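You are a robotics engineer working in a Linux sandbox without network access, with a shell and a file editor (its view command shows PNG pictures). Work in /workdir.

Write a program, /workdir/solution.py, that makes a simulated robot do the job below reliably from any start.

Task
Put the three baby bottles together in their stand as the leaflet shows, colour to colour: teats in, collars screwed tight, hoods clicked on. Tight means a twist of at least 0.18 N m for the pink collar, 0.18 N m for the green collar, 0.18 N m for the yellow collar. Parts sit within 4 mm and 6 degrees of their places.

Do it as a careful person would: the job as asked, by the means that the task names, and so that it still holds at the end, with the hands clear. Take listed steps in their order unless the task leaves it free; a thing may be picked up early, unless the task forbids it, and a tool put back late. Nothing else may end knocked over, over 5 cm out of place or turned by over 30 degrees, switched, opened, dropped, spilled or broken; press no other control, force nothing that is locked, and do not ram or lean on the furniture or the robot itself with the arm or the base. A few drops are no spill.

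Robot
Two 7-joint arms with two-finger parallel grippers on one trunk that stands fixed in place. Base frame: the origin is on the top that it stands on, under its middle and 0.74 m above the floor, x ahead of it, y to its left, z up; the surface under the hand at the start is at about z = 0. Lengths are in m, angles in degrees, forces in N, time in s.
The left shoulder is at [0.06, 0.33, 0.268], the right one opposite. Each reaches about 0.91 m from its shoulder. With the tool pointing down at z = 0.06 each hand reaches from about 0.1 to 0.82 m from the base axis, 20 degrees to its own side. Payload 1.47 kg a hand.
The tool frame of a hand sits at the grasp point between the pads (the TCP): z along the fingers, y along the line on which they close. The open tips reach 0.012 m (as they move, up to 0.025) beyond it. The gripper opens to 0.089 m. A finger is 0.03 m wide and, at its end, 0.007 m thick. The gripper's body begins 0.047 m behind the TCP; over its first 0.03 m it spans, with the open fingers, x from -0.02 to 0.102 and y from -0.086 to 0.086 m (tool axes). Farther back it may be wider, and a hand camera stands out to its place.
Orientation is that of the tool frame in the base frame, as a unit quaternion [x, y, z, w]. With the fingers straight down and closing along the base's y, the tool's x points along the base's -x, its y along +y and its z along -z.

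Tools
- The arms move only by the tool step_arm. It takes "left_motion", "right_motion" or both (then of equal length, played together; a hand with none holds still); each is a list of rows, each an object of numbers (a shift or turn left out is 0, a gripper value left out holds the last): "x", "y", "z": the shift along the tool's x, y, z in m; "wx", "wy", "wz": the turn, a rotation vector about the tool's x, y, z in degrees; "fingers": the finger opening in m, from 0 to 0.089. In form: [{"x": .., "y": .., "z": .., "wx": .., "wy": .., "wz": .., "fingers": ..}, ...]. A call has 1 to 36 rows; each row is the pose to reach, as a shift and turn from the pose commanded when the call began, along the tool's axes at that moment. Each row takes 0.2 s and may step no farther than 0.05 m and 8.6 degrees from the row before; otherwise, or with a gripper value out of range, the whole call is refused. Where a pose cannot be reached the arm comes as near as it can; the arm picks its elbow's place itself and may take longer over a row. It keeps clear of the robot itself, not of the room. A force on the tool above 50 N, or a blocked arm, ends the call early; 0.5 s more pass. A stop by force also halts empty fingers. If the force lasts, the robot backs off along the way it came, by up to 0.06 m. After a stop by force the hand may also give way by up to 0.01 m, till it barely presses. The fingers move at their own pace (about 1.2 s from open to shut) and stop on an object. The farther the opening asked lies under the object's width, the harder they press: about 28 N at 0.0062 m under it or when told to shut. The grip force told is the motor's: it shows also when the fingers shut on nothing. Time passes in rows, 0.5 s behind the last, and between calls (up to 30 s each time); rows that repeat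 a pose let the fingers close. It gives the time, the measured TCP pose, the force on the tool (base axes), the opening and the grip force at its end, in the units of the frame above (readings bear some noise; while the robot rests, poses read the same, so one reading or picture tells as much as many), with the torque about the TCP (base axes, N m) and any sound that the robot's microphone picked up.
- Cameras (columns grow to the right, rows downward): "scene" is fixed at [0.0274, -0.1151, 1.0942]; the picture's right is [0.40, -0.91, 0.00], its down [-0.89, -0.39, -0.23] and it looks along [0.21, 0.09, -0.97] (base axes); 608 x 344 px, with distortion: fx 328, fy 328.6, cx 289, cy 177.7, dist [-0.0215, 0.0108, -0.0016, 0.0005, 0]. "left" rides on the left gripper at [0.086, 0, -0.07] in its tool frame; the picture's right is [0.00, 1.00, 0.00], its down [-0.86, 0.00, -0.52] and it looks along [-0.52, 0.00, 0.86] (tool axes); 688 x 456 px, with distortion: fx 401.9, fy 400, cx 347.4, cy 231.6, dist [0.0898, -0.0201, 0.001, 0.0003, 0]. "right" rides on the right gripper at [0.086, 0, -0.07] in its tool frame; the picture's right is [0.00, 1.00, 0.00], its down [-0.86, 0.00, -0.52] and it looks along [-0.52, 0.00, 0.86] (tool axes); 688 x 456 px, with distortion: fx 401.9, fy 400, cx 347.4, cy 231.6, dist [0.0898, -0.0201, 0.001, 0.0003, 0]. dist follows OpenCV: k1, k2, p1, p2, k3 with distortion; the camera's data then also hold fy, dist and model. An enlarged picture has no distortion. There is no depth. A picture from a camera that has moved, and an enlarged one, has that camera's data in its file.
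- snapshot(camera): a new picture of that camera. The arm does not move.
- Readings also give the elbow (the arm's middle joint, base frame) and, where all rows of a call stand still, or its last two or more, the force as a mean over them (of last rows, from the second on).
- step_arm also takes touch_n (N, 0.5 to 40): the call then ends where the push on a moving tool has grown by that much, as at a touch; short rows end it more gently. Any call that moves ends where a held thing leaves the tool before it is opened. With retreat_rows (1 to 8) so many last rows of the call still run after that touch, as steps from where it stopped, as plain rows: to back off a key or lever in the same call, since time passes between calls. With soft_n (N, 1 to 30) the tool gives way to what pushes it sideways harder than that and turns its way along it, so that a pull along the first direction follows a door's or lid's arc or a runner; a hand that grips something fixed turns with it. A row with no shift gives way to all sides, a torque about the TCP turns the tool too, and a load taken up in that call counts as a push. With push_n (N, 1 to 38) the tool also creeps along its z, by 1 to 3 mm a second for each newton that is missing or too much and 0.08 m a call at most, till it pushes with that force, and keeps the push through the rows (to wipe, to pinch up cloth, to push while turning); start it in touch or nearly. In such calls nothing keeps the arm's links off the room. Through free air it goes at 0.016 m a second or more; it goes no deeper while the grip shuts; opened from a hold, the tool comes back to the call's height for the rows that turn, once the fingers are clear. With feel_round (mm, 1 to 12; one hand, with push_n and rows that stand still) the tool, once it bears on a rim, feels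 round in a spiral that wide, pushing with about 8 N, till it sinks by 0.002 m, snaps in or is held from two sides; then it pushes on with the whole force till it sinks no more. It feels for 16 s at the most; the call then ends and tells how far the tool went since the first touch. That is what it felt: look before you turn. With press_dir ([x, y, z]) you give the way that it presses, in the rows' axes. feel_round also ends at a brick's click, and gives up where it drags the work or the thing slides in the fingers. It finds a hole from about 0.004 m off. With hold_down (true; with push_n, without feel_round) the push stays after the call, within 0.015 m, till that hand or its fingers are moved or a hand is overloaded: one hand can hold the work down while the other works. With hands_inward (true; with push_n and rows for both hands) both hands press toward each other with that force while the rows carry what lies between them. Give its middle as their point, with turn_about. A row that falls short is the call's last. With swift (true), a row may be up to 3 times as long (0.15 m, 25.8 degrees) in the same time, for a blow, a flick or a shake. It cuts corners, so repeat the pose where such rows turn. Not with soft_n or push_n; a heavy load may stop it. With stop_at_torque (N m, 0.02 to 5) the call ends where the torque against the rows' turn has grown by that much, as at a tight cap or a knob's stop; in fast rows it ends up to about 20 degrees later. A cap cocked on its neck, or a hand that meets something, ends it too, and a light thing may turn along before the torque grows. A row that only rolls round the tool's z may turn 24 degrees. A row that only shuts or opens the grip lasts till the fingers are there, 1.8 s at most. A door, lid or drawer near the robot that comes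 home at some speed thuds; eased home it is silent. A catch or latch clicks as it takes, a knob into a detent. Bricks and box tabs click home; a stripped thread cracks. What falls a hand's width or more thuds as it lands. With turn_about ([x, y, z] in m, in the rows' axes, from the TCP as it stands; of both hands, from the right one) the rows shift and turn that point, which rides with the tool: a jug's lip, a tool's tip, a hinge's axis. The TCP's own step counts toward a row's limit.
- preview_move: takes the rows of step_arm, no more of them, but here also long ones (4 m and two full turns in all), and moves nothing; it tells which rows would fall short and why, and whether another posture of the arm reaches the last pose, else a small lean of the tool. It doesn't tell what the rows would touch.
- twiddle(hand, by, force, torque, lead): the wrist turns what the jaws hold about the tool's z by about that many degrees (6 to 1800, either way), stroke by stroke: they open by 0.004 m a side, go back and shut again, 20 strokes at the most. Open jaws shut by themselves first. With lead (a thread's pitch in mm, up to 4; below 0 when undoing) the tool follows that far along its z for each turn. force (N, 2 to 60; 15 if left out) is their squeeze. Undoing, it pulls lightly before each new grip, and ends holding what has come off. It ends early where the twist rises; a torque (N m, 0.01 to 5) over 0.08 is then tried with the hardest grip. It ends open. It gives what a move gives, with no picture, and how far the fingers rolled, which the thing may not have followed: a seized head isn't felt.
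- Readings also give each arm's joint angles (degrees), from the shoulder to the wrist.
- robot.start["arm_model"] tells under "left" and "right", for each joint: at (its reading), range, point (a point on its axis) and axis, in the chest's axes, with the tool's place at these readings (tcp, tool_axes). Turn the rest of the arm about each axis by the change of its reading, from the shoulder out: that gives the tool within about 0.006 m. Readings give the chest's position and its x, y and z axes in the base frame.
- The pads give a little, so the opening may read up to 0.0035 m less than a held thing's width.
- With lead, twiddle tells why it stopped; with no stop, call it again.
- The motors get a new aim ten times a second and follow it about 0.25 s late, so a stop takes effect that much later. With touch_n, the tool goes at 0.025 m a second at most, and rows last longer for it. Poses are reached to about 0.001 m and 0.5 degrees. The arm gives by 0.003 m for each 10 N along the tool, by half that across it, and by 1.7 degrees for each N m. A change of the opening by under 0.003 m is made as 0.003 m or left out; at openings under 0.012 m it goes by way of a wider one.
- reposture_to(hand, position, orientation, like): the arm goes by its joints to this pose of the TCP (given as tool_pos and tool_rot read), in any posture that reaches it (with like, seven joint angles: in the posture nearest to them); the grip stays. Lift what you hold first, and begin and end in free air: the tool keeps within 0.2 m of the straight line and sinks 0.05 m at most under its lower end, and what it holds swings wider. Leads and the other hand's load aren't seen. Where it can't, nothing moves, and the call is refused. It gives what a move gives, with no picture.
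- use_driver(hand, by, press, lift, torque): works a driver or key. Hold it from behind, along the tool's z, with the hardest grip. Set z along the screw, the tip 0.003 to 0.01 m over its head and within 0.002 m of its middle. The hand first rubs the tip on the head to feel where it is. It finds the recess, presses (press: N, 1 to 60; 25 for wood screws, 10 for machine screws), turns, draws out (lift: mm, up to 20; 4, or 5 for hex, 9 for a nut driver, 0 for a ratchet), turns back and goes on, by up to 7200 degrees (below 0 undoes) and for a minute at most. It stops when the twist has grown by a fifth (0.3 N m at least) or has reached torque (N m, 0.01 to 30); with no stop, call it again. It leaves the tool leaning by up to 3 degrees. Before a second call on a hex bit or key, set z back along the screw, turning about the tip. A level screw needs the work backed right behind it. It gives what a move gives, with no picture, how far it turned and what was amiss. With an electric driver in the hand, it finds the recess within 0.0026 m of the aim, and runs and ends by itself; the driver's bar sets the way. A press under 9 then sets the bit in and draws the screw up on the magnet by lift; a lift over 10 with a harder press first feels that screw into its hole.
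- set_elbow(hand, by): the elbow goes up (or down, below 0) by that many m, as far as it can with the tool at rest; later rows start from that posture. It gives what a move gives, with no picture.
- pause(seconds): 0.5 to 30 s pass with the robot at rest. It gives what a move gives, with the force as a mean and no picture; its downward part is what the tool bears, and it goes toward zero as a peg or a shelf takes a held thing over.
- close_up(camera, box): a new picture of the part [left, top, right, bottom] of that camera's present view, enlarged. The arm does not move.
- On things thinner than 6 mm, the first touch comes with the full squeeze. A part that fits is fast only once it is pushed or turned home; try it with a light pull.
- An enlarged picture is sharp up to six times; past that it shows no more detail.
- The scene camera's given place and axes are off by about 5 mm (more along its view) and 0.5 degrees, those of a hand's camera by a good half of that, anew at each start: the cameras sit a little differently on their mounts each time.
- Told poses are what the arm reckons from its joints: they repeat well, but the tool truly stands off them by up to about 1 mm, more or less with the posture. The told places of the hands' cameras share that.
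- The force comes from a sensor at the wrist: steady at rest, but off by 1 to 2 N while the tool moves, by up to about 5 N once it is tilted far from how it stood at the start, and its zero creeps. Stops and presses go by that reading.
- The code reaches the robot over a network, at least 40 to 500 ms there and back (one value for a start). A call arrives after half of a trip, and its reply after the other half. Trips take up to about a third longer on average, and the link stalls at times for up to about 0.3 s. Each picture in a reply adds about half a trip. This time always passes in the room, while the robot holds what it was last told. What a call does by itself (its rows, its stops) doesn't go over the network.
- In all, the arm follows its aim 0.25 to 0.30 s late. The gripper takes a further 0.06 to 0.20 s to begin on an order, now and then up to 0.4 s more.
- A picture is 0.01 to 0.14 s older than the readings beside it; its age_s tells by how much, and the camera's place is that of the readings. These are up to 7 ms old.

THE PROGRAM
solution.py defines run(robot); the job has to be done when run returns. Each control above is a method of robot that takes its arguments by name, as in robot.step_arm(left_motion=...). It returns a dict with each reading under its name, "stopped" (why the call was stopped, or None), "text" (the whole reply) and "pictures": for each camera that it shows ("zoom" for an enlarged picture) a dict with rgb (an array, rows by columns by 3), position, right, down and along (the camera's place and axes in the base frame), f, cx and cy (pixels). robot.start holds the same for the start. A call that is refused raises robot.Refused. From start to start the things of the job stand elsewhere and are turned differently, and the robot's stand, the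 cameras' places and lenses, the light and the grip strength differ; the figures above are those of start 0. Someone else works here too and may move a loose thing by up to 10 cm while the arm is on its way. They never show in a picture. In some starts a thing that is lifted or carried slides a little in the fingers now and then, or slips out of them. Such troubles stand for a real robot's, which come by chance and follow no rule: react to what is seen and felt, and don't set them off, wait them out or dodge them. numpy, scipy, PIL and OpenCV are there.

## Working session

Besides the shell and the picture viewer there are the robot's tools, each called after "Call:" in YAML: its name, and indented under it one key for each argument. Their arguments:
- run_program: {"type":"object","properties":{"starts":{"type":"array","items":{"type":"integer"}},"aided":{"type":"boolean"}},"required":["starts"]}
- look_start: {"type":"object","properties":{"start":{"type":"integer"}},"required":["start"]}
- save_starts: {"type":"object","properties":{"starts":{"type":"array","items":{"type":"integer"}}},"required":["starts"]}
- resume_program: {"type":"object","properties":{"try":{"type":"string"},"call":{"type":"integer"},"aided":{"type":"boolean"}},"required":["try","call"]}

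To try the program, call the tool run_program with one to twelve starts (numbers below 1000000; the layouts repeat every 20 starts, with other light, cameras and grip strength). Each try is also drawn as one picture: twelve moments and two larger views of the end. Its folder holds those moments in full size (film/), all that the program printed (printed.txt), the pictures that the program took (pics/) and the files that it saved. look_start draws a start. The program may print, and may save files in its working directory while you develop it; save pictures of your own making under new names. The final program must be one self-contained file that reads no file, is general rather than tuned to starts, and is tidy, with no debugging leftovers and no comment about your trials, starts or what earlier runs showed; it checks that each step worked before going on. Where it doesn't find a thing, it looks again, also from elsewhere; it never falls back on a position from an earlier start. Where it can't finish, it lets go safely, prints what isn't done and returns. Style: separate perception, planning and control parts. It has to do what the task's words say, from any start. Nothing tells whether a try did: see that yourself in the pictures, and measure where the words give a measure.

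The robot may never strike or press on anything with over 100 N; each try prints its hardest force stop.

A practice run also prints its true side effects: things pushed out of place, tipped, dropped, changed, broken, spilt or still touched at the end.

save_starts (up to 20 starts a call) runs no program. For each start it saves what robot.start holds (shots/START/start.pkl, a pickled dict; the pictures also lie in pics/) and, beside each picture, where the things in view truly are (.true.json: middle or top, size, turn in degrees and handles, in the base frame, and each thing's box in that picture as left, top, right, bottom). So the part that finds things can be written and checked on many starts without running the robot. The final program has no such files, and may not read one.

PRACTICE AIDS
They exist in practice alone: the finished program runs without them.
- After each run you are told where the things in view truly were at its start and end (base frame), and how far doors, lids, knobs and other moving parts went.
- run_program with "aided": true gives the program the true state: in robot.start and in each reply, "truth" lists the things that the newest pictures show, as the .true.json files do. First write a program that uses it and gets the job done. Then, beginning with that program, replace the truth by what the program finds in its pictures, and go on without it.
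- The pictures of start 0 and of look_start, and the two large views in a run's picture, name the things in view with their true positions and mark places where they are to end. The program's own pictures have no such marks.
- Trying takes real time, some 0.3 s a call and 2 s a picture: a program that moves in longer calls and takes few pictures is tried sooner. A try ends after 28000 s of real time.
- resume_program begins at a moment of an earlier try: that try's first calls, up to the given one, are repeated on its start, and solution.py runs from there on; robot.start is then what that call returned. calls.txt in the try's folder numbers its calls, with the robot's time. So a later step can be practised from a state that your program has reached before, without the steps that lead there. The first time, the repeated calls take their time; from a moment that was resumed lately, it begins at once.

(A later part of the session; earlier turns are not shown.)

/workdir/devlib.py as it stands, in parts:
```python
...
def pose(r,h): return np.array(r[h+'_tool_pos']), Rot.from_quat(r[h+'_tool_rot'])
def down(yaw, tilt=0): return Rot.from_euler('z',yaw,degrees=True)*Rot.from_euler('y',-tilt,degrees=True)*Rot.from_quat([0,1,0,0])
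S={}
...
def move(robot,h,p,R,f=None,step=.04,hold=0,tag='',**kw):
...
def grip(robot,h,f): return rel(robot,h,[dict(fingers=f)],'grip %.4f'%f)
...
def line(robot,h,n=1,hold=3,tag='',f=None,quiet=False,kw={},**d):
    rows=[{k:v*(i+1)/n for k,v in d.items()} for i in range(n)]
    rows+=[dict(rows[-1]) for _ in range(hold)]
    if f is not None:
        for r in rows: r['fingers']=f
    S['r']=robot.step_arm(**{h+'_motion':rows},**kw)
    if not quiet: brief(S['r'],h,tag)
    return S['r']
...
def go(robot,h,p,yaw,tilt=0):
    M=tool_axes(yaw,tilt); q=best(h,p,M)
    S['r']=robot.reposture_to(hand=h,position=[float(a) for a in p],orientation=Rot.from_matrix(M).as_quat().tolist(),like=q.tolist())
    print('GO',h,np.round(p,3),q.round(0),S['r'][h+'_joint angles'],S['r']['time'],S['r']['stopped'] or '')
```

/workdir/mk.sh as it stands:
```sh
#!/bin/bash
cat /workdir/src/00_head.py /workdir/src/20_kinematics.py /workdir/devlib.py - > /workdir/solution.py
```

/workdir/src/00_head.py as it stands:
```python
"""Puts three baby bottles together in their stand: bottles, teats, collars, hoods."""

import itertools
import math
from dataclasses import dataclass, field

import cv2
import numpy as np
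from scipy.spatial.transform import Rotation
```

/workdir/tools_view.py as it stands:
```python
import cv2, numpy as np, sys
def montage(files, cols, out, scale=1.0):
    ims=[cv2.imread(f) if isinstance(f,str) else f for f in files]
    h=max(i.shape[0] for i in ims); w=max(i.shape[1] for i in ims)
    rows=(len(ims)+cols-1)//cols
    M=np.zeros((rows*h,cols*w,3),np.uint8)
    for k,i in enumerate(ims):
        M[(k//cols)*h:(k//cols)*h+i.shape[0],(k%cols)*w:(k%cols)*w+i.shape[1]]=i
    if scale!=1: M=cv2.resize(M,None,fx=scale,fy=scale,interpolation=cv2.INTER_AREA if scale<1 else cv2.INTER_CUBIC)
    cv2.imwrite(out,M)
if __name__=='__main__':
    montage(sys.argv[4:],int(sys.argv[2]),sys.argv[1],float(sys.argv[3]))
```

```bash
cd /workdir; cut -c1-150 runs/016_start0/printed.txt | sed -n 10,28p; tail -3 runs/016_start0/calls.txt; ./mk.sh <<'E'
def run(robot):
    h='right'
    S['r']=robot.snapshot(camera=h)
    def L(tag,h='right',say=True,**k):
        r=line(robot,h,quiet=True,**k)
        R=Rot.from_quat(r[h+'_tool_rot']).as_matrix()
        T={t['name']:t for t in r.get('truth',[])}
        b,c=T['pink baby bottle'],T['pink collar']
        if say: print(tag,'z',r['right_tool_pos'][2],'yaw %.1f'%np.degrees(np.arctan2(-R[1,0],-R[0,0])),'Fz',r['right_contact_force'][2],'T',r['right_ft_torque'][2],r['left_ft_torque'][2],r['right_opening'],b['yaw'],c['yaw'],c['foot_top_z'][0],(r['stopped'] or '')[:5],r['text'].split('1.0]]')[-1].strip()[:80])
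        return r
    a=145; high=0
    for k in range(60):
        if a<160:
            line(robot,h,quiet=True,f=.058,hold=0)
            L('back',wz=-(205-a),n=3,hold=0,say=False); a=205
            line(robot,h,quiet=True,f=0.,hold=0)
        d=4 if not high else 2
        r=L('fine',wz=d,n=1,hold=2); a-=d
        high=high or r['right_ft_torque'][2]>.16
        if r['right_ft_torque'][2]>.35: break
    for k in range(3):
        r=robot.pause(seconds=.5); print(r['right_ft_torque'],r['left_ft_torque'])
    robot.snapshot(camera=h)
E
```

```text
MOVE  [0.3843 0.0488 0.1365] t 120.0 r [0.3838, 0.0473, 0.1369] yaw -154.7 F [-0.2, 0.3, 0.1] T [-0.05, -0.03, 0.0] o 0.0595 0.1  
turn z 0.1365 yaw 155.2 Fz 0.3 0.3 T 0.01 0.03 0.0504 -68.0 -121.0 [0.113, 0.13] 0  
turn z 0.1361 yaw 155.5 Fz -0.2 0.5 T 0.0 0.07 0.0499 -68.0 -171.0 [0.112, 0.129] 0  
turn z 0.136 yaw 155.3 Fz 0.0 0.4 T 0.01 0.0 0.0508 -68.0 139.0 [0.112, 0.129] 0  
turn z 0.1358 yaw 155.0 Fz 0.5 0.2 T 0.0 0.02 0.0504 -68.0 89.0 [0.112, 0.129] 0  
turn z 0.1351 yaw 155.2 Fz 0.1 0.3 T 0.0 0.0 0.0499 -68.0 38.0 [0.111, 0.128] 0  
turn z 0.135 yaw 155.3 Fz 2.3 0.0 T 0.02 -0.05 0.0508 -68.0 -12.0 [0.111, 0.128] 0  
turn z 0.1341 yaw 155.2 Fz 0.0 0.3 T 0.0 -0.03 0.0504 -68.0 -62.0 [0.11, 0.127] 0  
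turn z 0.1339 yaw 155.2 Fz -0.1 0.4 T -0.03 0.04 0.0496 -68.0 -112.0 [0.11, 0.127] 0  
turn z 0.1335 yaw 155.2 Fz 3.0 0.7 T 0.01 0.04 0.0508 -68.0 -162.0 [0.109, 0.126] 0  
turn z 0.1332 yaw 155.2 Fz 0.6 0.0 T 0.01 0.04 0.0504 -68.0 147.0 [0.109, 0.126] 0  
turn z 0.1329 yaw 165.3 Fz 0.8 0.7 T -0.03 0.05 0.0496 -68.0 107.0 [0.109, 0.126] 0 stopped in row 7 (right hand): the torque grew by  stopped in row 
fine z 0.1329 yaw 164.3 Fz -0.5 0.2 T 0.02 -0.01 0.0496 -68.0 106.0 [0.109, 0.126] 0  
fine z 0.1329 yaw 163.3 Fz 1.0 1.2 T -0.02 0.05 0.0496 -68.0 105.0 [0.109, 0.126] 0  
fine z 0.1329 yaw 162.3 Fz -0.1 0.5 T 0.02 0.02 0.0496 -68.0 104.0 [0.109, 0.126] 0  
fine z 0.1329 yaw 161.4 Fz -0.2 0.4 T 0.03 -0.01 0.0496 -68.0 103.0 [0.109, 0.126] 0  
fine z 0.1329 yaw 160.3 Fz -0.3 0.1 T -0.04 0.05 0.0496 -68.0 102.0 [0.109, 0.126] 0  
fine z 0.1329 yaw 159.3 Fz 0.1 0.4 T -0.05 0.05 0.0496 -68.0 101.0 [0.109, 0.126] 0  
fine z 0.1329 yaw 158.4 Fz 0.0 0.4 T 0.05 -0.03 0.0496 -68.0 100.0 [0.109, 0.126] 0  
130 239.4 s step_arm
131 240.8 s step_arm
132 241.0 s snapshot
```

Call:
resume_program:
  try: "016_start0"
  call: 132
  aided: true

```text
start 0: the program ran to its end; ended at 252 s after 9 calls; force stops 0; side effects: feed bottle pink is still touched; feed collar pink is still touched; picture: runs/017_start0/film.png
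truly, at the start (base frame, m): bottle stand middle [0.382, -0.042, 0.02], turned -91.0 degrees; pink baby bottle middle [0.235, 0.206, 0.056], turned -88.0 degrees; teat middle [0.531, 0.361, 0.019], turned 77.0 degrees; green baby bottle middle [0.379, 0.311, 0.056], turned -175.0 degrees; teat middle [0.442, 0.194, 0.019], turned -152.0 degrees; yellow baby bottle middle [0.556, 0.029, 0.056], turned 120.0 degrees; teat middle [0.332, 0.149, 0.019], turned 33.0 degrees; pink collar middle [0.285, -0.427, 0.009], turned -132.0 degrees; pink hood middle [0.53, -0.126, 0.023], turned 146.0 degrees; green collar middle [0.201, -0.281, 0.009], turned -172.0 degrees; green hood middle [0.216, -0.186, 0.023], turned -163.0 degrees; yellow collar middle [0.248, 0.047, 0.009], turned 124.0 degrees; yellow hood middle [0.318, -0.275, 0.023], turned 10.0 degrees; leaflet middle [0.711, -0.004, 0.133], turned -89.0 degrees
truly, at the end (base frame, m): bottle stand middle [0.382, -0.042, 0.02], turned -91.0 degrees; pink baby bottle middle [0.383, 0.048, 0.064], turned -69.0 degrees; teat middle [0.531, 0.361, 0.019], turned 77.0 degrees; green baby bottle middle [0.379, 0.311, 0.056], turned -175.0 degrees; teat middle [0.383, 0.049, 0.135], turned -154.0 degrees; yellow baby bottle middle [0.556, 0.029, 0.056], turned 120.0 degrees; teat middle [0.332, 0.149, 0.019], turned 33.0 degrees; pink collar middle [0.383, 0.048, 0.117], turned 84.0 degrees; pink hood middle [0.53, -0.126, 0.023], turned 146.0 degrees; green collar middle [0.201, -0.281, 0.009], turned -172.0 degrees; green hood middle [0.216, -0.186, 0.023], turned -163.0 degrees; yellow collar middle [0.248, 0.047, 0.009], turned 124.0 degrees; yellow hood middle [0.318, -0.275, 0.023], turned 10.0 degrees;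 leaflet middle [0.711, -0.004, 0.133], turned -89.0 degrees
fine z 0.1327 yaw -157.3 Fz 0.3 T 0.66 -0.65 0.0496 -69.0 84.0 0.109  
[-0.25, 0.13, 0.51] [0.13, -0.01, -0.49]
[-0.32, 0.07, 0.37] [0.22, 0.01, -0.35]
[0.09, 0.11, 0.55] [-0.14, -0.04, -0.51]
```

```bash
cd /workdir; ./mk.sh <<'E'
def run(robot):
    h='right'
    S['r']=robot.snapshot(camera=h)
    def L(tag,h='right',say=True,n_read=4,**k):
        r=line(robot,h,quiet=True,**k)
        R=Rot.from_quat(r[h+'_tool_rot']).as_matrix()
        T={t['name']:t for t in r.get('truth',[])}
        b,c=T['pink baby bottle'],T['pink collar']
        tq=[r['right_ft_torque'][2]]+[robot.pause(seconds=.5)['right_ft_torque'][2] for _ in range(n_read if say else 0)]
        if say: print(tag,'yaw %.1f'%np.degrees(np.arctan2(-R[1,0],-R[0,0])),'T %.2f'%np.mean(tq),tq,b['yaw'],c['yaw'],(r['stopped'] or '')[:5],r['text'].split('1.0]]')[-1].strip()[:80])
        return np.mean(tq)
    line(robot,h,quiet=True,f=.058,hold=0)
    L('back',wz=-35,n=3,hold=0,say=False)
    line(robot,h,quiet=True,f=0.,hold=0)
    for k in range(4): L('un',wz=-1,hold=1)
    for level in (.1,.2):
        for k in range(25):
            if L('re',wz=.5,hold=1)>level: break
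        for k in range(6):
            if L('un',wz=-.5,hold=1)<-.35: break
E
```

```text
(no output)
```

Call:
resume_program:
  try: "016_start0"
  call: 132
  aided: true

```text
start 0: the program ran to its end; ended at 546 s after 244 calls; force stops 0; side effects: feed bottle pink is still touched; feed collar pink is still touched; picture: runs/018_start0/film.png
truly, at the start (base frame, m): bottle stand middle [0.382, -0.042, 0.02], turned -91.0 degrees; pink baby bottle middle [0.235, 0.206, 0.056], turned -88.0 degrees; teat middle [0.531, 0.361, 0.019], turned 77.0 degrees; green baby bottle middle [0.379, 0.311, 0.056], turned -175.0 degrees; teat middle [0.442, 0.194, 0.019], turned -152.0 degrees; yellow baby bottle middle [0.556, 0.029, 0.056], turned 120.0 degrees; teat middle [0.332, 0.149, 0.019], turned 33.0 degrees; pink collar middle [0.285, -0.427, 0.009], turned -132.0 degrees; pink hood middle [0.53, -0.126, 0.023], turned 146.0 degrees; green collar middle [0.201, -0.281, 0.009], turned -172.0 degrees; green hood middle [0.216, -0.186, 0.023], turned -163.0 degrees; yellow collar middle [0.248, 0.047, 0.009], turned 124.0 degrees; yellow hood middle [0.318, -0.275, 0.023], turned 10.0 degrees; leaflet middle [0.711, -0.004, 0.133], turned -89.0 degrees
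truly, at the end (base frame, m): bottle stand middle [0.382, -0.042, 0.02], turned -91.0 degrees; pink baby bottle middle [0.384, 0.049, 0.064], turned -68.0 degrees; teat middle [0.531, 0.361, 0.019], turned 77.0 degrees; teat middle [0.383, 0.049, 0.135], turned -148.0 degrees; yellow baby bottle middle [0.556, 0.029, 0.056], turned 120.0 degrees; teat middle [0.332, 0.149, 0.019], turned 33.0 degrees; pink collar middle [0.383, 0.049, 0.117], turned 84.0 degrees; pink hood middle [0.53, -0.126, 0.023], turned 146.0 degrees; green collar middle [0.201, -0.281, 0.009], turned -172.0 degrees; green hood middle [0.216, -0.186, 0.023], turned -163.0 degrees; yellow hood middle [0.318, -0.275, 0.023], turned 10.0 degrees; leaflet middle [0.711, -0.004, 0.133], turned -89.0 degrees
0.01 [0.05, 0.08, -0.09, 0.09, -0.09] -68.0 90.0  
un yaw -178.4 T -0.10 [-0.19, -0.03, -0.09, -0.12, -0.05] -68.0 90.0  
un yaw -178.1 T -0.12 [-0.14, -0.1, -0.21, 0.01, -0.15] -67.0 91.0  
un yaw -177.8 T -0.11 [-0.07, -0.22, -0.17, -0.03, -0.05] -67.0 91.0  
un yaw -176.7 T -0.01 [-0.04, -0.03, 0.04, 0.05, -0.05] -68.0 92.0  
un yaw -176.3 T -0.01 [-0.03, -0.03, 0.02, 0.03, -0.05] -68.0 92.0  
re yaw -176.7 T -0.00 [0.05, 0.05, -0.04, -0.06, -0.01] -68.0 92.0  
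re yaw -177.3 T -0.01 [-0.05, -0.03, 0.0, 0.04, -0.01] -68.0 92.0  
re yaw -177.7 T -0.00 [-0.04, 0.01, -0.02, 0.01, 0.02] -68.0 91.0  
re yaw -178.2 T -0.01 [0.08, 0.04, -0.06, -0.06, -0.07] -68.0 91.0  
re yaw -178.7 T -0.01 [-0.02, 0.02, 0.0, -0.06, 0.01] -68.0 90.0  
re yaw -179.2 T -0.03 [0.02, -0.04, -0.04, -0.07, -0.01] -68.0 90.0  
re yaw -179.7 T -0.03 [0.03, -0.02, -0.08, -0.05, -0.05] -68.0 90.0  
re yaw 179.9 T -0.06 [-0.04, -0.09, -0.07, -0.09, 0.01] -68.0 89.0  
re yaw 179.3 T 0.03 [0.05, 0.01, 0.01, 0.04, 0.05] -68.0 89.0  
re yaw 178.7 T -0.02 [0.04, 0.0, -0.12, 0.0, 0.0] -68.0 88.0  
re yaw 178.4 T -0.02 [-0.06, 0.04, 0.03, -0.04, -0.09] -68.0 88.0  
re yaw 177.8 T -0.01 [-0.03, -0.05, 0.06, 0.01, -0.04] -68.0 87.0  
re yaw 177.4 T -0.01 [0.03, 0.07, -0.04, -0.09, -0.01] -68.0 87.0  
re yaw 176.9 T -0.02 [0.09, -0.03, -0.05, -0.02, -0.07] -68.0 86.0  
re yaw 176.3 T 0.01 [-0.05, 0.09, 0.03, 0.02, -0.05] -68.0 86.0  
re yaw 175.9 T 0.00 [-0.02, 0.02, 0.11, -0.12, 0.03] -68.0 85.0  
re yaw 175.4 T 0.01 [0.11, 0.08, -0.1, -0.01, -0.01] -68.0 85.0  
re yaw 174.8 T -0.03 [-0.06, 0.02, -0.07, 0.02, -0.04] -68.0 84.0  
re yaw 174.4 T 0.00 [0.04, 0.03, -0.03, 0.01, -0.05] -68.0 84.0  
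re yaw 173.8 T -0.04 [-0.01, -0.07, 0.01, -0.04, -0.11] -68.0 83.0  
re yaw 173.3 T -0.05 [-0.07, 0.03, -0.14, -0.09, 0.02] -68.0 83.0  
re yaw 172.9 T -0.07 [-0.02, -0.15, -0.11, 0.04, -0.11] -68.0 83.0  
re yaw 172.4 T -0.01 [0.09, -0.05, -0.07, -0.02, -0.01] -68.0 82.0  
re yaw 171.9 T -0.01 [0.04, -0.01, -0.04, 0.04, -0.06] -68.0 82.0  
re yaw 171.6 T 0.15 [0.17, 0.13, 0.16, 0.08, 0.2] -68.0 81.0  
un yaw 171.7 T 0.02 [0.03, 0.0, 0.05, -0.01, 0.04] -68.0 82.0  
un yaw 172.0 T -0.09 [-0.01, -0.17, -0.11, -0.05, -0.09] -68.0 82.0  
un yaw 172.4 T -0.20 [-0.27, -0.35, -0.18, -0.11, -0.11] -68.0 82.0  
un yaw 172.9 T -0.16 [-0.21, -0.23, -0.16, -0.08, -0.14] -68.0 83.0  
un yaw 173.3 T -0.17 [-0.14, -0.19, -0.28, -0.16, -0.1] -68.0 83.0  
un yaw 173.8 T -0.10 [-0.14, -0.13, -0.06, 0.11, -0.27] -68.0 84.0
```

```bash
cd /workdir; head -16 runs/018_start0/printed.txt | cut -c1-100; ./mk.sh <<'E'
def run(robot):
    h='right'
    S['r']=robot.snapshot(camera=h)
    def L(tag,h='right',say=True,n_read=4,**k):
        r=line(robot,h,quiet=True,**k)
        R=Rot.from_quat(r[h+'_tool_rot']).as_matrix()
        T={t['name']:t for t in r.get('truth',[])}
        b,c=T['pink baby bottle'],T['pink collar']
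        tq=[r['right_ft_torque'][2]]+[robot.pause(seconds=.5)['right_ft_torque'][2] for _ in range(n_read if say else 0)]
        if say: print(tag,'yaw %.1f'%np.degrees(np.arctan2(-R[1,0],-R[0,0])),'T %.2f'%np.mean(tq),tq,b['yaw'],c['yaw'],c['foot_top_z'],(r['stopped'] or '')[:5],r['text'].split('1.0]]')[-1].strip()[:80])
        return np.mean(tq)
    for k in range(4):
        line(robot,h,quiet=True,f=.058,hold=0)
        R=Rot.from_quat(S['r'][h+'_tool_rot']).as_matrix(); a=np.degrees(np.arctan2(-R[1,0],-R[0,0]))%360
        L('back',wz=-(205-a),n=3,hold=0,say=False)
        r=robot.twiddle(hand=h,by=45,force=20,torque=.25,lead=3); S['r']=r
        T={t['name']:t for t in r.get('truth',[])}
        print(r['text'].split('1.0]]')[-1].strip(), r['right_tool_pos'],r['right_ft_torque'],r['time'],T['pink baby bottle']['yaw'],T['pink collar']['yaw'],T['pink collar']['foot_top_z'])
    print(r['text'])
E
```

```text
un yaw -179.2 T -0.20 [-0.26, -0.31, -0.23, -0.07, -0.13] -67.0 87.0  
un yaw -178.5 T -0.28 [-0.54, -0.23, -0.16, -0.36, -0.12] -67.0 88.0  
un yaw -177.4 T -0.39 [-0.57, -0.48, -0.41, -0.3, -0.17] -67.0 89.0  
un yaw -176.6 T -0.28 [-0.49, -0.4, -0.14, -0.29, -0.1] -67.0 90.0  
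re yaw -176.3 T -0.09 [-0.19, -0.06, -0.13, -0.08, 0.01] -68.0 90.0  
re yaw -176.7 T -0.01 [0.05, 0.06, -0.09, 0.03, -0.11] -68.0 90.0  
re yaw -177.1 T -0.02 [-0.07, 0.03, -0.03, 0.0, -0.01] -68.0 90.0  
re yaw -177.6 T -0.03 [0.08, -0.09, -0.11, 0.06, -0.1] -68.0 90.0  
re yaw -178.1 T 0.04 [0.01, 0.09, 0.03, -0.02, 0.08] -68.0 90.0  
re yaw -178.5 T 0.08 [0.05, 0.08, 0.21, -0.02, 0.1] -68.0 90.0  
re yaw -178.9 T 0.12 [0.05, 0.2, 0.12, 0.2, 0.01] -68.0 90.0  
un yaw -178.7 T 0.01 [0.05, 0.08, -0.09, 0.09, -0.09] -68.0 90.0  
un yaw -178.4 T -0.10 [-0.19, -0.03, -0.09, -0.12, -0.05] -68.0 90.0  
un yaw -178.1 T -0.12 [-0.14, -0.1, -0.21, 0.01, -0.15] -67.0 91.0  
un yaw -177.8 T -0.11 [-0.07, -0.22, -0.17, -0.03, -0.05] -67.0 91.0  
un yaw -176.7 T -0.01 [-0.04, -0.03, 0.04, 0.05, -0.05] -68.0 92.0  
```

Call:
resume_program:
  try: "016_start0"
  call: 132
  aided: true

```text
start 0: the program ran to its end; ended at 305 s after 13 calls; force stops 0; side effects: feed bottle pink is still touched; picture: runs/019_start0/film.png
truly, at the start (base frame, m): bottle stand middle [0.382, -0.042, 0.02], turned -91.0 degrees; pink baby bottle middle [0.235, 0.206, 0.056], turned -88.0 degrees; teat middle [0.531, 0.361, 0.019], turned 77.0 degrees; green baby bottle middle [0.379, 0.311, 0.056], turned -175.0 degrees; teat middle [0.442, 0.194, 0.019], turned -152.0 degrees; yellow baby bottle middle [0.556, 0.029, 0.056], turned 120.0 degrees; teat middle [0.332, 0.149, 0.019], turned 33.0 degrees; pink collar middle [0.285, -0.427, 0.009], turned -132.0 degrees; pink hood middle [0.53, -0.126, 0.023], turned 146.0 degrees; green collar middle [0.201, -0.281, 0.009], turned -172.0 degrees; green hood middle [0.216, -0.186, 0.023], turned -163.0 degrees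; yellow collar middle [0.248, 0.047, 0.009], turned 124.0 degrees; yellow hood middle [0.318, -0.275, 0.023], turned 10.0 degrees; leaflet middle [0.711, -0.004, 0.133], turned -89.0 degrees
truly, at the end (base frame, m): bottle stand middle [0.382, -0.042, 0.02], turned -91.0 degrees; pink baby bottle middle [0.383, 0.049, 0.064], turned -69.0 degrees; teat middle [0.531, 0.361, 0.019], turned 77.0 degrees; teat middle [0.383, 0.049, 0.135], turned -153.0 degrees; yellow baby bottle middle [0.556, 0.029, 0.056], turned 120.0 degrees; teat middle [0.332, 0.149, 0.019], turned 33.0 degrees; pink collar middle [0.383, 0.049, 0.117], turned 82.0 degrees; pink hood middle [0.53, -0.126, 0.023], turned 146.0 degrees; green collar middle [0.201, -0.281, 0.009], turned -172.0 degrees; green hood middle [0.216, -0.186, 0.023], turned -163.0 degrees; yellow collar middle [0.248, 0.047, 0.009], turned 124.0 degrees; yellow hood middle [0.318, -0.275, 0.023], turned 10.0 degrees; leaflet middle [0.711, -0.004, 0.133], turned -89.0 degrees
fingers rolled: 1.0
strokes: 2
stopped: the twist at the wrist rose to the torque asked for [0.3836, 0.0479, 0.1325] [-0.05, 0.14, -0.01] 257.5 -68.0 85.0 [0.109, 0.126]
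fingers rolled: 1.0
strokes: 2
stopped: the twist at the wrist rose to the torque asked for [0.384, 0.0481, 0.1326] [-0.02, -0.02, -0.01] 273.1 -68.0 84.0 [0.109, 0.126]
fingers rolled: 1.0
strokes: 2
stopped: the twist at the wrist rose to the torque asked for [0.3841, 0.0482, 0.1328] [-0.04, 0.05, -0.02] 289.8 -69.0 83.0 [0.109, 0.126]
fingers rolled: 1.0
strokes: 2
stopped: the twist at the wrist rose to the torque asked for [0.3839, 0.0479, 0.1334] [-0.07, 0.06, -0.03] 304.9 -69.0 82.0 [0.109, 0.126]
time: 304.9
left_tool_pos: [0.3788, 0.0486, 0.0767]
left_tool_rot: [0.801, -0.002, 0.599, 0.001]
left_contact_force: [0.1, 0.1, 0.1]
left_mean force: [0.15, -0.39, 0.18]
left_ft_torque: [-0.04, 0.05, 0.03]
left_opening: 0.0508
left_finger_force: 28.3
left_joint angles: [58.5, 16.4, 10.0, 151.2, -108.5, 71.8, 166.6]
left_elbow: [0.1211, 0.212, 0.5341]
right_tool_pos: [0.3839, 0.0479, 0.1334]
right_tool_rot: [0.98, 0.198, 0.006, -0.002]
right_contact_force: [0.3, 0.4, -0.2]
right_mean force: [0.27, 0.79, -0.04]
right_ft_torque: [-0.07, 0.06, -0.03]
right_opening: 0.0736
right_finger_force: 0.1
right_joint angles: [43.8, 11.5, 5.9, 119.5, -1.8, 48.5, 27.9]
right_elbow: [0.1349, -0.2501, 0.545]
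chest position: [0.0001, 0.0, 0.268]
chest axes: [[1.0, 0.0, 0.0], [0.0, 1.0, 0.0], [0.0, 0.0, 1.0]]
fingers rolled: 1.0
strokes: 2
stopped: the twist at the wrist rose to the torque asked for
```

```bash
cd /workdir; ./mk.sh <<'E'
def run(robot):
    h='right'
    S['r']=robot.snapshot(camera=h)
    def yaw():
        R=Rot.from_quat(S['r'][h+'_tool_rot']).as_matrix(); return np.degrees(np.arctan2(-R[1,0],-R[0,0]))%360
    S['r']=robot.pause(seconds=.5)
    for stroke in range(6):
        line(robot,h,quiet=True,f=.058,hold=0)
        line(robot,h,quiet=True,wz=-(205-yaw()),n=3,hold=0)
        line(robot,h,quiet=True,f=0.,hold=0)
        for k in range(5):
            tq=[];snd=''
            for j in range(8):
                r=line(robot,h,quiet=True,wz=1.2,n=3,hold=0); tq.append(r['right_ft_torque'][2]); snd+=r['text'].split('1.0]]')[-1].strip()
            T={t['name']:t for t in r.get('truth',[])}
            b,c=T['pink baby bottle'],T['pink collar']
            print('%.0f'%yaw(),'rel',(c['yaw']-b['yaw'])%360,'T %.2f +- %.2f'%(np.mean(tq),np.std(tq)),c['foot_top_z'],c['centre'][2],'Fz',r['right_contact_force'][2],snd)
E
```

```text
(no output)
```

Call:
resume_program:
  try: "016_start0"
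  call: 132
  aided: true

```text
start 0: the program ran to its end; ended at 606 s after 260 calls; force stops 0; side effects: feed bottle pink is still touched; feed collar pink is still touched; picture: runs/020_start0/film.png
truly, at the start (base frame, m): bottle stand middle [0.382, -0.042, 0.02], turned -91.0 degrees; pink baby bottle middle [0.235, 0.206, 0.056], turned -88.0 degrees; teat middle [0.531, 0.361, 0.019], turned 77.0 degrees; green baby bottle middle [0.379, 0.311, 0.056], turned -175.0 degrees; teat middle [0.442, 0.194, 0.019], turned -152.0 degrees; yellow baby bottle middle [0.556, 0.029, 0.056], turned 120.0 degrees; teat middle [0.332, 0.149, 0.019], turned 33.0 degrees; pink collar middle [0.285, -0.427, 0.009], turned -132.0 degrees; pink hood middle [0.53, -0.126, 0.023], turned 146.0 degrees; green collar middle [0.201, -0.281, 0.009], turned -172.0 degrees; green hood middle [0.216, -0.186, 0.023], turned -163.0 degrees; yellow collar middle [0.248, 0.047, 0.009], turned 124.0 degrees; yellow hood middle [0.318, -0.275, 0.023], turned 10.0 degrees; leaflet middle [0.711, -0.004, 0.133], turned -89.0 degrees
truly, at the end (base frame, m): bottle stand middle [0.382, -0.042, 0.02], turned -91.0 degrees; pink baby bottle middle [0.382, 0.048, 0.064], turned -71.0 degrees; teat middle [0.531, 0.361, 0.019], turned 77.0 degrees; green baby bottle middle [0.379, 0.311, 0.056], turned -175.0 degrees; teat middle [0.382, 0.048, 0.135], turned -167.0 degrees; yellow baby bottle middle [0.556, 0.029, 0.056], turned 120.0 degrees; teat middle [0.332, 0.149, 0.019], turned 33.0 degrees; pink collar middle [0.382, 0.048, 0.117], turned 47.0 degrees; pink hood middle [0.53, -0.126, 0.023], turned 146.0 degrees; green collar middle [0.201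, -0.281, 0.009], turned -172.0 degrees; green hood middle [0.216, -0.186, 0.023], turned -163.0 degrees; yellow hood middle [0.318, -0.275, 0.023], turned 10.0 degrees; leaflet middle [0.711, -0.004, 0.133], turned -89.0 degrees
197 rel 149.0 T 0.50 +- 0.27 [0.109, 0.126] 0.117 Fz 0.3 
187 rel 146.0 T 0.71 +- 0.08 [0.109, 0.126] 0.117 Fz 0.0 
177 rel 145.0 T 0.48 +- 0.07 [0.109, 0.126] 0.117 Fz 0.1 
167 rel 145.0 T 0.24 +- 0.08 [0.109, 0.126] 0.117 Fz 0.7 
158 rel 144.0 T 0.71 +- 0.11 [0.109, 0.126] 0.117 Fz -0.2 
196 rel 143.0 T 0.22 +- 0.11 [0.109, 0.126] 0.117 Fz -0.1 
187 rel 142.0 T 0.58 +- 0.15 [0.109, 0.126] 0.117 Fz -0.2 
177 rel 140.0 T 0.59 +- 0.07 [0.109, 0.126] 0.117 Fz 0.3 
167 rel 141.0 T 0.38 +- 0.08 [0.109, 0.126] 0.117 Fz 0.5 
158 rel 141.0 T 0.34 +- 0.22 [0.109, 0.126] 0.117 Fz 0.7 
196 rel 140.0 T 0.33 +- 0.08 [0.109, 0.126] 0.117 Fz 0.5 
187 rel 140.0 T 0.38 +- 0.25 [0.109, 0.126] 0.117 Fz 0.4 
177 rel 138.0 T 0.65 +- 0.05 [0.109, 0.126] 0.117 Fz -0.1 
168 rel 135.0 T 0.48 +- 0.03 [0.109, 0.126] 0.117 Fz 0.3 
157 rel 135.0 T 0.25 +- 0.09 [0.109, 0.126] 0.117 Fz 0.3 
197 rel 129.0 T 0.26 +- 0.24 [0.108, 0.126] 0.117 Fz 0.0 
186 rel 129.0 T 0.40 +- 0.07 [0.108, 0.126] 0.117 Fz 0.0 
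177 rel 129.0 T 0.28 +- 0.17 [0.108, 0.125] 0.117 Fz 0.7 
168 rel 126.0 T 0.65 +- 0.06 [0.108, 0.126] 0.117 Fz 0.7 
158 rel 125.0 T 0.50 +- 0.08 [0.108, 0.125] 0.117 Fz -0.1 
197 rel 124.0 T 0.66 +- 0.17 [0.108, 0.126] 0.117 Fz 0.6 
187 rel 123.0 T 0.54 +- 0.07 [0.108, 0.126] 0.117 Fz 0.0 
177 rel 123.0 T 0.29 +- 0.10 [0.108, 0.125] 0.117 Fz 0.4 
168 rel 121.0 T 0.49 +- 0.26 [0.108, 0.126] 0.117 Fz 0.8 
158 rel 121.0 T 0.67 +- 0.10 [0.108, 0.126] 0.117 Fz 0.0 
197 rel 120.0 T 0.37 +- 0.25 [0.108, 0.126] 0.117 Fz 0.3 
187 rel 120.0 T 0.65 +- 0.08 [0.108, 0.125] 0.117 Fz -0.1 
177 rel 120.0 T 0.41 +- 0.07 [0.108, 0.126] 0.117 Fz 0.6 
168 rel 119.0 T 0.29 +- 0.17 [0.108, 0.126] 0.117 Fz 0.1 
158 rel 118.0 T 0.71 +- 0.05 [0.109, 0.126] 0.117 Fz -0.3
```

```bash
cd /workdir; tail -2 runs/017_start0/calls.txt; ./mk.sh <<'E'
def run(robot):
    h='right'
    S['r']=robot.pause(seconds=.5)
    def L(tag,h='right',say=True,**k):
        r=line(robot,h,quiet=True,**k)
        T={t['name']:t for t in r.get('truth',[])}
        c=T.get('pink hood',{})
        if say: print(tag,r['right_tool_pos'],'F',r['right_contact_force'],r.get('right_mean force'),r['right_opening'],r['right_finger_force'],c.get('centre'),c.get('foot_top_z'),c.get('tilt'),(r['stopped'] or '')[:5],r['text'].split('1.0]]')[-1].strip()[:120],[k for k in r if not k.startswith(('left','right','chest'))])
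        return r
    line(robot,h,quiet=True,f=.06,hold=0)
    line(robot,h,quiet=True,z=-.12,n=4)
    line(robot,'left',quiet=True,f=.07,hold=0)
    line(robot,'left',quiet=True,z=-.065,n=3)
    p,R=pose(S['r'],'left'); move(robot,'left',p+[0,0,.15],R)
    go(robot,'left',[.35,.35,.28],170)
    go(robot,h,[.53,-.126,.2],100)
    grip(robot,h,.065)
    robot.snapshot(camera=h)
    move(robot,h,[.53,-.126,.035],down(100))
    robot.snapshot(camera=h)
    for f in (.05,.047,.044,.041,0): L('grip',f=f,hold=0)
    move(robot,h,[.53,-.126,.22],down(100))
    robot.snapshot(camera=h)
    move(robot,h,[.3835,.0485,.22],down(150),hold=2)
    robot.snapshot(camera=h)
    move(robot,h,[.3835,.0485,.175],down(150),hold=2)
    robot.snapshot(camera=h)
    L('touch',z=.03,n=10,hold=0,kw=dict(touch_n=3))
    for k in range(14): L('push',z=.001,hold=3)
    robot.snapshot(camera=h)
E
```

```text
140 251.7 s pause
141 252.0 s snapshot
```

Call:
resume_program:
  try: "017_start0"
  call: 141
  aided: true

```text
start 0: the program ran to its end; ended at 311 s after 39 calls; force stops 0; side effects: feed hood pink is still touched; picture: runs/021_start0/film.png
truly, at the start (base frame, m): bottle stand middle [0.382, -0.042, 0.02], turned -91.0 degrees; pink baby bottle middle [0.235, 0.206, 0.056], turned -88.0 degrees; teat middle [0.531, 0.361, 0.019], turned 77.0 degrees; green baby bottle middle [0.379, 0.311, 0.056], turned -175.0 degrees; teat middle [0.442, 0.194, 0.019], turned -152.0 degrees; yellow baby bottle middle [0.556, 0.029, 0.056], turned 120.0 degrees; teat middle [0.332, 0.149, 0.019], turned 33.0 degrees; pink collar middle [0.285, -0.427, 0.009], turned -132.0 degrees; pink hood middle [0.53, -0.126, 0.023], turned 146.0 degrees; green collar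 middle [0.201, -0.281, 0.009], turned -172.0 degrees; green hood middle [0.216, -0.186, 0.023], turned -163.0 degrees; yellow collar middle [0.248, 0.047, 0.009], turned 124.0 degrees; yellow hood middle [0.318, -0.275, 0.023], turned 10.0 degrees; leaflet middle [0.711, -0.004, 0.133], turned -89.0 degrees
truly, at the end (base frame, m): bottle stand middle [0.382, -0.042, 0.02], turned -91.0 degrees; pink baby bottle middle [0.385, 0.049, 0.064], turned -68.0 degrees; teat middle [0.531, 0.361, 0.019], turned 77.0 degrees; green baby bottle middle [0.379, 0.311, 0.056], turned -175.0 degrees; teat middle [0.385, 0.05, 0.135], turned -153.0 degrees; yellow baby bottle middle [0.556, 0.029, 0.056], turned 120.0 degrees; teat middle [0.332, 0.149, 0.019], turned 33.0 degrees; pink collar middle [0.385, 0.05, 0.117], turned 85.0 degrees; pink hood middle [0.385, 0.05, 0.141], turned -164.0 degrees; green collar middle [0.201, -0.281, 0.009], turned -172.0 degrees; green hood middle [0.216, -0.186, 0.023], turned -163.0 degrees; yellow collar middle [0.248, 0.047, 0.009], turned 124.0 degrees; yellow hood middle [0.318, -0.275, 0.023], turned 10.0 degrees; leaflet middle [0.711, -0.004, 0.133], turned -89.0 degrees
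the ['stopped', 'text', 'time', 'stopped in row 7 (right hand)', 'truth', 'pictures']
push [0.3843, 0.0481, 0.158] F [0.0, 0.2, 2.5] [0.03, 0.48, 1.53] 0.0488 27.6 [0.385, 0.049, 0.146] [0.124, 0.169] 0   ['stopped', 'text', 'time', 'truth', 'pictures']
push [0.3841, 0.0482, 0.1575] F [0.0, 0.5, 2.2] [0.05, 0.34, 2.24] 0.0488 27.5 [0.385, 0.049, 0.146] [0.123, 0.169] 0   ['stopped', 'text', 'time', 'truth', 'pictures']
push [0.3839, 0.0483, 0.1549] F [0.0, 0.6, 0.1] [-0.04, 0.36, 1.09] 0.0488 27.2 [0.384, 0.049, 0.143] [0.121, 0.166] 0   ['stopped', 'text', 'time', 'truth', 'pictures']
push [0.3839, 0.0481, 0.1539] F [-0.1, 0.6, -0.1] [-0.19, 0.44, 0.11] 0.0488 27.5 [0.384, 0.049, 0.143] [0.12, 0.165] 0   ['stopped', 'text', 'time', 'truth', 'pictures']
push [0.384, 0.0482, 0.1536] F [-0.1, 0.4, 1.9] [-0.26, 0.15, 1.81] 0.0488 27.3 [0.384, 0.049, 0.142] [0.12, 0.165] 0   ['stopped', 'text', 'time', 'truth', 'pictures']
push [0.384, 0.0483, 0.1535] F [-0.3, 0.4, 2.6] [-0.31, 0.25, 2.66] 0.0488 27.4 [0.385, 0.049, 0.142] [0.12, 0.165] 0   ['stopped', 'text', 'time', 'truth', 'pictures']
push [0.3841, 0.0484, 0.1535] F [-0.7, -0.2, 4.6] [-0.65, -0.12, 4.66] 0.0488 27.4 [0.385, 0.049, 0.142] [0.12, 0.165] 0   ['stopped', 'text', 'time', 'truth', 'pictures']
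push [0.3844, 0.049, 0.1536] F [-1.0, -0.7, 6.5] [-1.04, -0.58, 6.56] 0.0488 27.3 [0.385, 0.049, 0.142] [0.12, 0.165] 0   ['stopped', 'text', 'time', 'truth', 'pictures']
push [0.3841, 0.049, 0.1535] F [-0.9, -0.7, 7.6] [-0.82, -0.79, 7.82] 0.0488 27.2 [0.385, 0.049, 0.142] [0.12, 0.165] 0   ['stopped', 'text', 'time', 'truth', 'pictures']
push [0.3845, 0.0493, 0.1535] F [-1.8, -1.1, 10.1] [-1.71, -0.98, 9.69] 0.0488 27.4 [0.385, 0.05, 0.142] [0.12, 0.165] 0   ['stopped', 'text', 'time', 'truth', 'pictures']
push [0.3846, 0.0491, 0.1535] F [-1.7, -1.3, 12.9] [-1.7, -1.24, 11.36] 0.0488 28.0 [0.385, 0.05, 0.142] [0.12, 0.165] 0   ['stopped', 'text', 'time', 'truth', 'pictures']
push [0.3846, 0.0495, 0.1535] F [-1.7, -1.8, 12.5] [-1.48, -1.97, 12.74] 0.0488 28.0 [0.385, 0.05, 0.142] [0.12, 0.165] 0   ['stopped', 'text', 'time', 'truth', 'pictures']
push [0.3849, 0.0496, 0.1535] F [-2.2, -2.0, 15.5] [-1.93, -1.67, 14.13] 0.0488 27.3 [0.386, 0.05, 0.142] [0.119, 0.165] 0   ['stopped', 'text', 'time', 'truth', 'pictures']
push [0.3844, 0.0489, 0.1528] F [-2.3, -2.1, 14.9] [-2.33, -2.22, 14.8] 0.0488 27.9 [0.385, 0.05, 0.141] [0.119, 0.164] 0  heard: snap ['stopped', 'text', 'time', 'heard', 'truth', 'pictures']
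```

```bash
cd /workdir; grep -E "^(grip|touch)" runs/021_start0/printed.txt | cut -c1-170; ls runs/021_start0/pics; tail -1 runs/021_start0/calls.txt; python3 tools_view.py tmp/m.png 2 1 $(ls runs/021_start0/pics/*right.png | tail -4)
```

```text
grip [0.5294, -0.1259, 0.0337] F [0.4, 0.0, 0.2] [0.25, 0.06, 0.16] 0.0496 0.1 [0.53, -0.126, 0.023] [0.0, 0.045] 0   ['stopped', 'text', 'time', 'truth', 'pictures']
grip [0.5294, -0.126, 0.0338] F [0.3, 0.0, 0.4] [0.24, 0.09, 0.41] 0.0488 17.4 [0.53, -0.126, 0.023] [0.0, 0.045] 0   ['stopped', 'text', 'time', 'truth', 'pictures']
grip [0.5294, -0.126, 0.0338] F [0.3, 0.2, 0.5] [0.26, 0.12, 0.56] 0.0488 18.0 [0.53, -0.126, 0.023] [0.0, 0.045] 0   ['stopped', 'text', 'time', 'truth', 'pictures']
grip [0.5295, -0.1261, 0.0341] F [0.3, 0.2, 0.3] [0.28, 0.11, 0.45] 0.0488 27.2 [0.53, -0.126, 0.023] [0.0, 0.045] 0   ['stopped', 'text', 'time', 'truth', 'pictures']
grip [0.5295, -0.1261, 0.0341] F [0.2, 0.0, 0.3] [0.23, 0.04, 0.41] 0.0488 27.2 [0.53, -0.126, 0.023] [0.0, 0.045] 0   ['stopped', 'text', 'time', 'truth', 'pictures']
touch [0.3837, 0.0489, 0.1579] F [0.5, 0.4, 0.0] None 0.0488 27.2 [0.384, 0.049, 0.147] [0.124, 0.169] 1 stopp stopped in row 7 (right hand): the force on the tool change
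177_right.json
177_right.png
189_right.json
189_right.png
191_right.json
191_right.png
198_right.json
198_right.png
201_right.json
201_right.png
203_right.json
203_right.png
220_right.json
220_right.png
180 310.4 s snapshot
```

View /workdir/tmp/m.png

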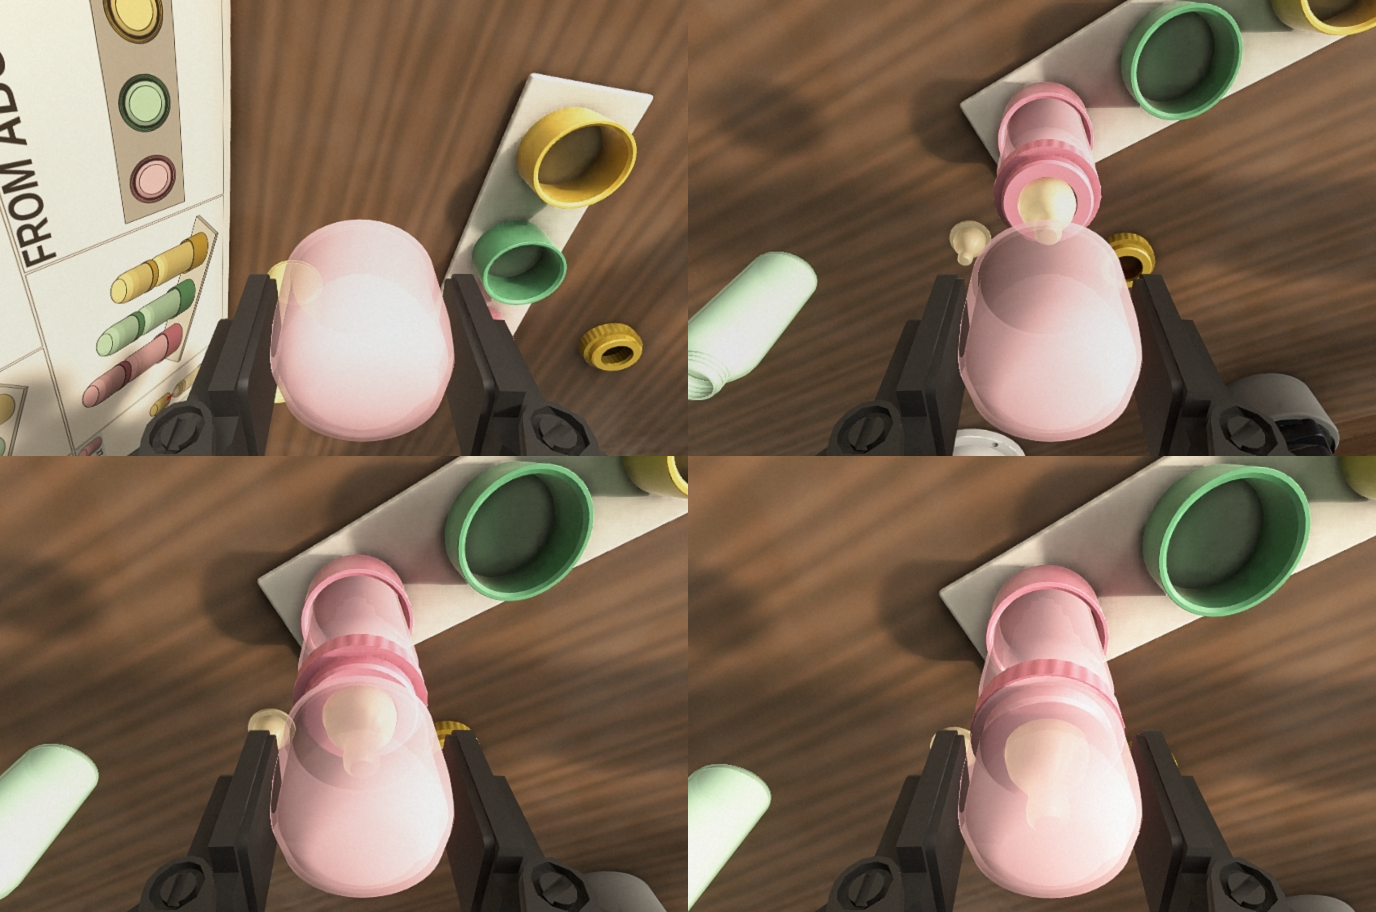

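```bash
cd /workdir; python3 - <<'E'
import pickle,json,glob,numpy as np
for s in range(20):
    st=pickle.load(open(f'shots/{s}/start.pkl','rb'))
    T={}
    for f in glob.glob(f'shots/{s}/pics/*.true.json'):
        for t in json.load(open(f))['things']: T[(t['name'],tuple(t['centre']))]=t
    names=[k[0] for k in T]
    print(s,np.round(st['left_tool_pos'],2),np.round(st['right_tool_pos'],2),len(T),{n for n in names if not any(w in n for w in('bottle','teat','collar','hood','leaflet'))},{t['foot_top_z'][0] for t in T.values()},st['chest position'])
E
python3 tools_view.py tmp/m.png 5 0.5 $(for s in $(seq 0 19); do echo shots/$s/pics/000_left.png; done)
```

```text
0 [0.43 0.18 0.27] [ 0.42 -0.19  0.31] 14 set() {0.0} [0.0001, 0.0, 0.268]
1 [ 0.46 -0.03  0.3 ] [ 0.43 -0.48  0.25] 14 set() {0.0} [-0.0001, 0.0002, 0.2681]
2 [0.46 0.44 0.26] [0.46 0.01 0.33] 13 {'bud vase'} {0.0} [0.0, -0.0001, 0.268]
3 [0.43 0.38 0.28] [0.46 0.01 0.28] 14 set() {0.0} [0.0, -0.0002, 0.2681]
4 [0.34 0.19 0.35] [ 0.45 -0.09  0.28] 14 set() {0.0} [0.0001, 0.0001, 0.2681]
5 [0.38 0.26 0.3 ] [ 0.37 -0.12  0.34] 13 set() {0.0} [-0.0001, -0.0, 0.2679]
6 [0.37 0.12 0.33] [ 0.43 -0.27  0.31] 14 set() {0.0} [-0.0002, -0.0002, 0.2679]
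7 [0.44 0.47 0.29] [ 0.46 -0.03  0.28] 14 set() {0.0} [0.0001, 0.0, 0.2681]
8 [0.38 0.08 0.32] [ 0.41 -0.21  0.31] 14 set() {0.0} [-0.0001, -0.0, 0.2679]
9 [0.46 0.05 0.35] [ 0.36 -0.29  0.35] 13 set() {0.0} [0.0, 0.0, 0.2681]
10 [0.37 0.27 0.34] [ 0.51 -0.1   0.26] 14 set() {0.0} [-0.0, -0.0, 0.268]
11 [0.39 0.05 0.32] [ 0.41 -0.21  0.27] 13 set() {0.0} [-0.0001, -0.0001, 0.2679]
12 [0.43 0.47 0.26] [0.49 0.01 0.27] 15 {'bud vase'} {0.0} [0.0001, 0.0002, 0.2682]
13 [ 0.46 -0.01  0.27] [ 0.41 -0.5   0.29] 13 set() {0.0} [0.0001, -0.0001, 0.2681]
14 [0.36 0.16 0.34] [ 0.43 -0.18  0.29] 14 set() {0.0} [0.0, 0.0, 0.268]
15 [0.41 0.35 0.3 ] [ 0.55 -0.04  0.25] 14 set() {0.0} [0.0001, -0.0, 0.268]
16 [0.43 0.16 0.29] [ 0.44 -0.16  0.27] 12 set() {0.0} [0.0, -0.0001, 0.2678]
17 [0.46 0.06 0.22] [ 0.46 -0.4   0.29] 13 set() {0.0} [0.0001, 0.0002, 0.268]
18 [0.44 0.14 0.28] [ 0.37 -0.13  0.34] 14 set() {0.0} [-0.0, -0.0001, 0.268]
19 [0.42 0.19 0.25] [ 0.44 -0.15  0.27] 14 set() {0.0} [-0.0, -0.0001, 0.268]
```

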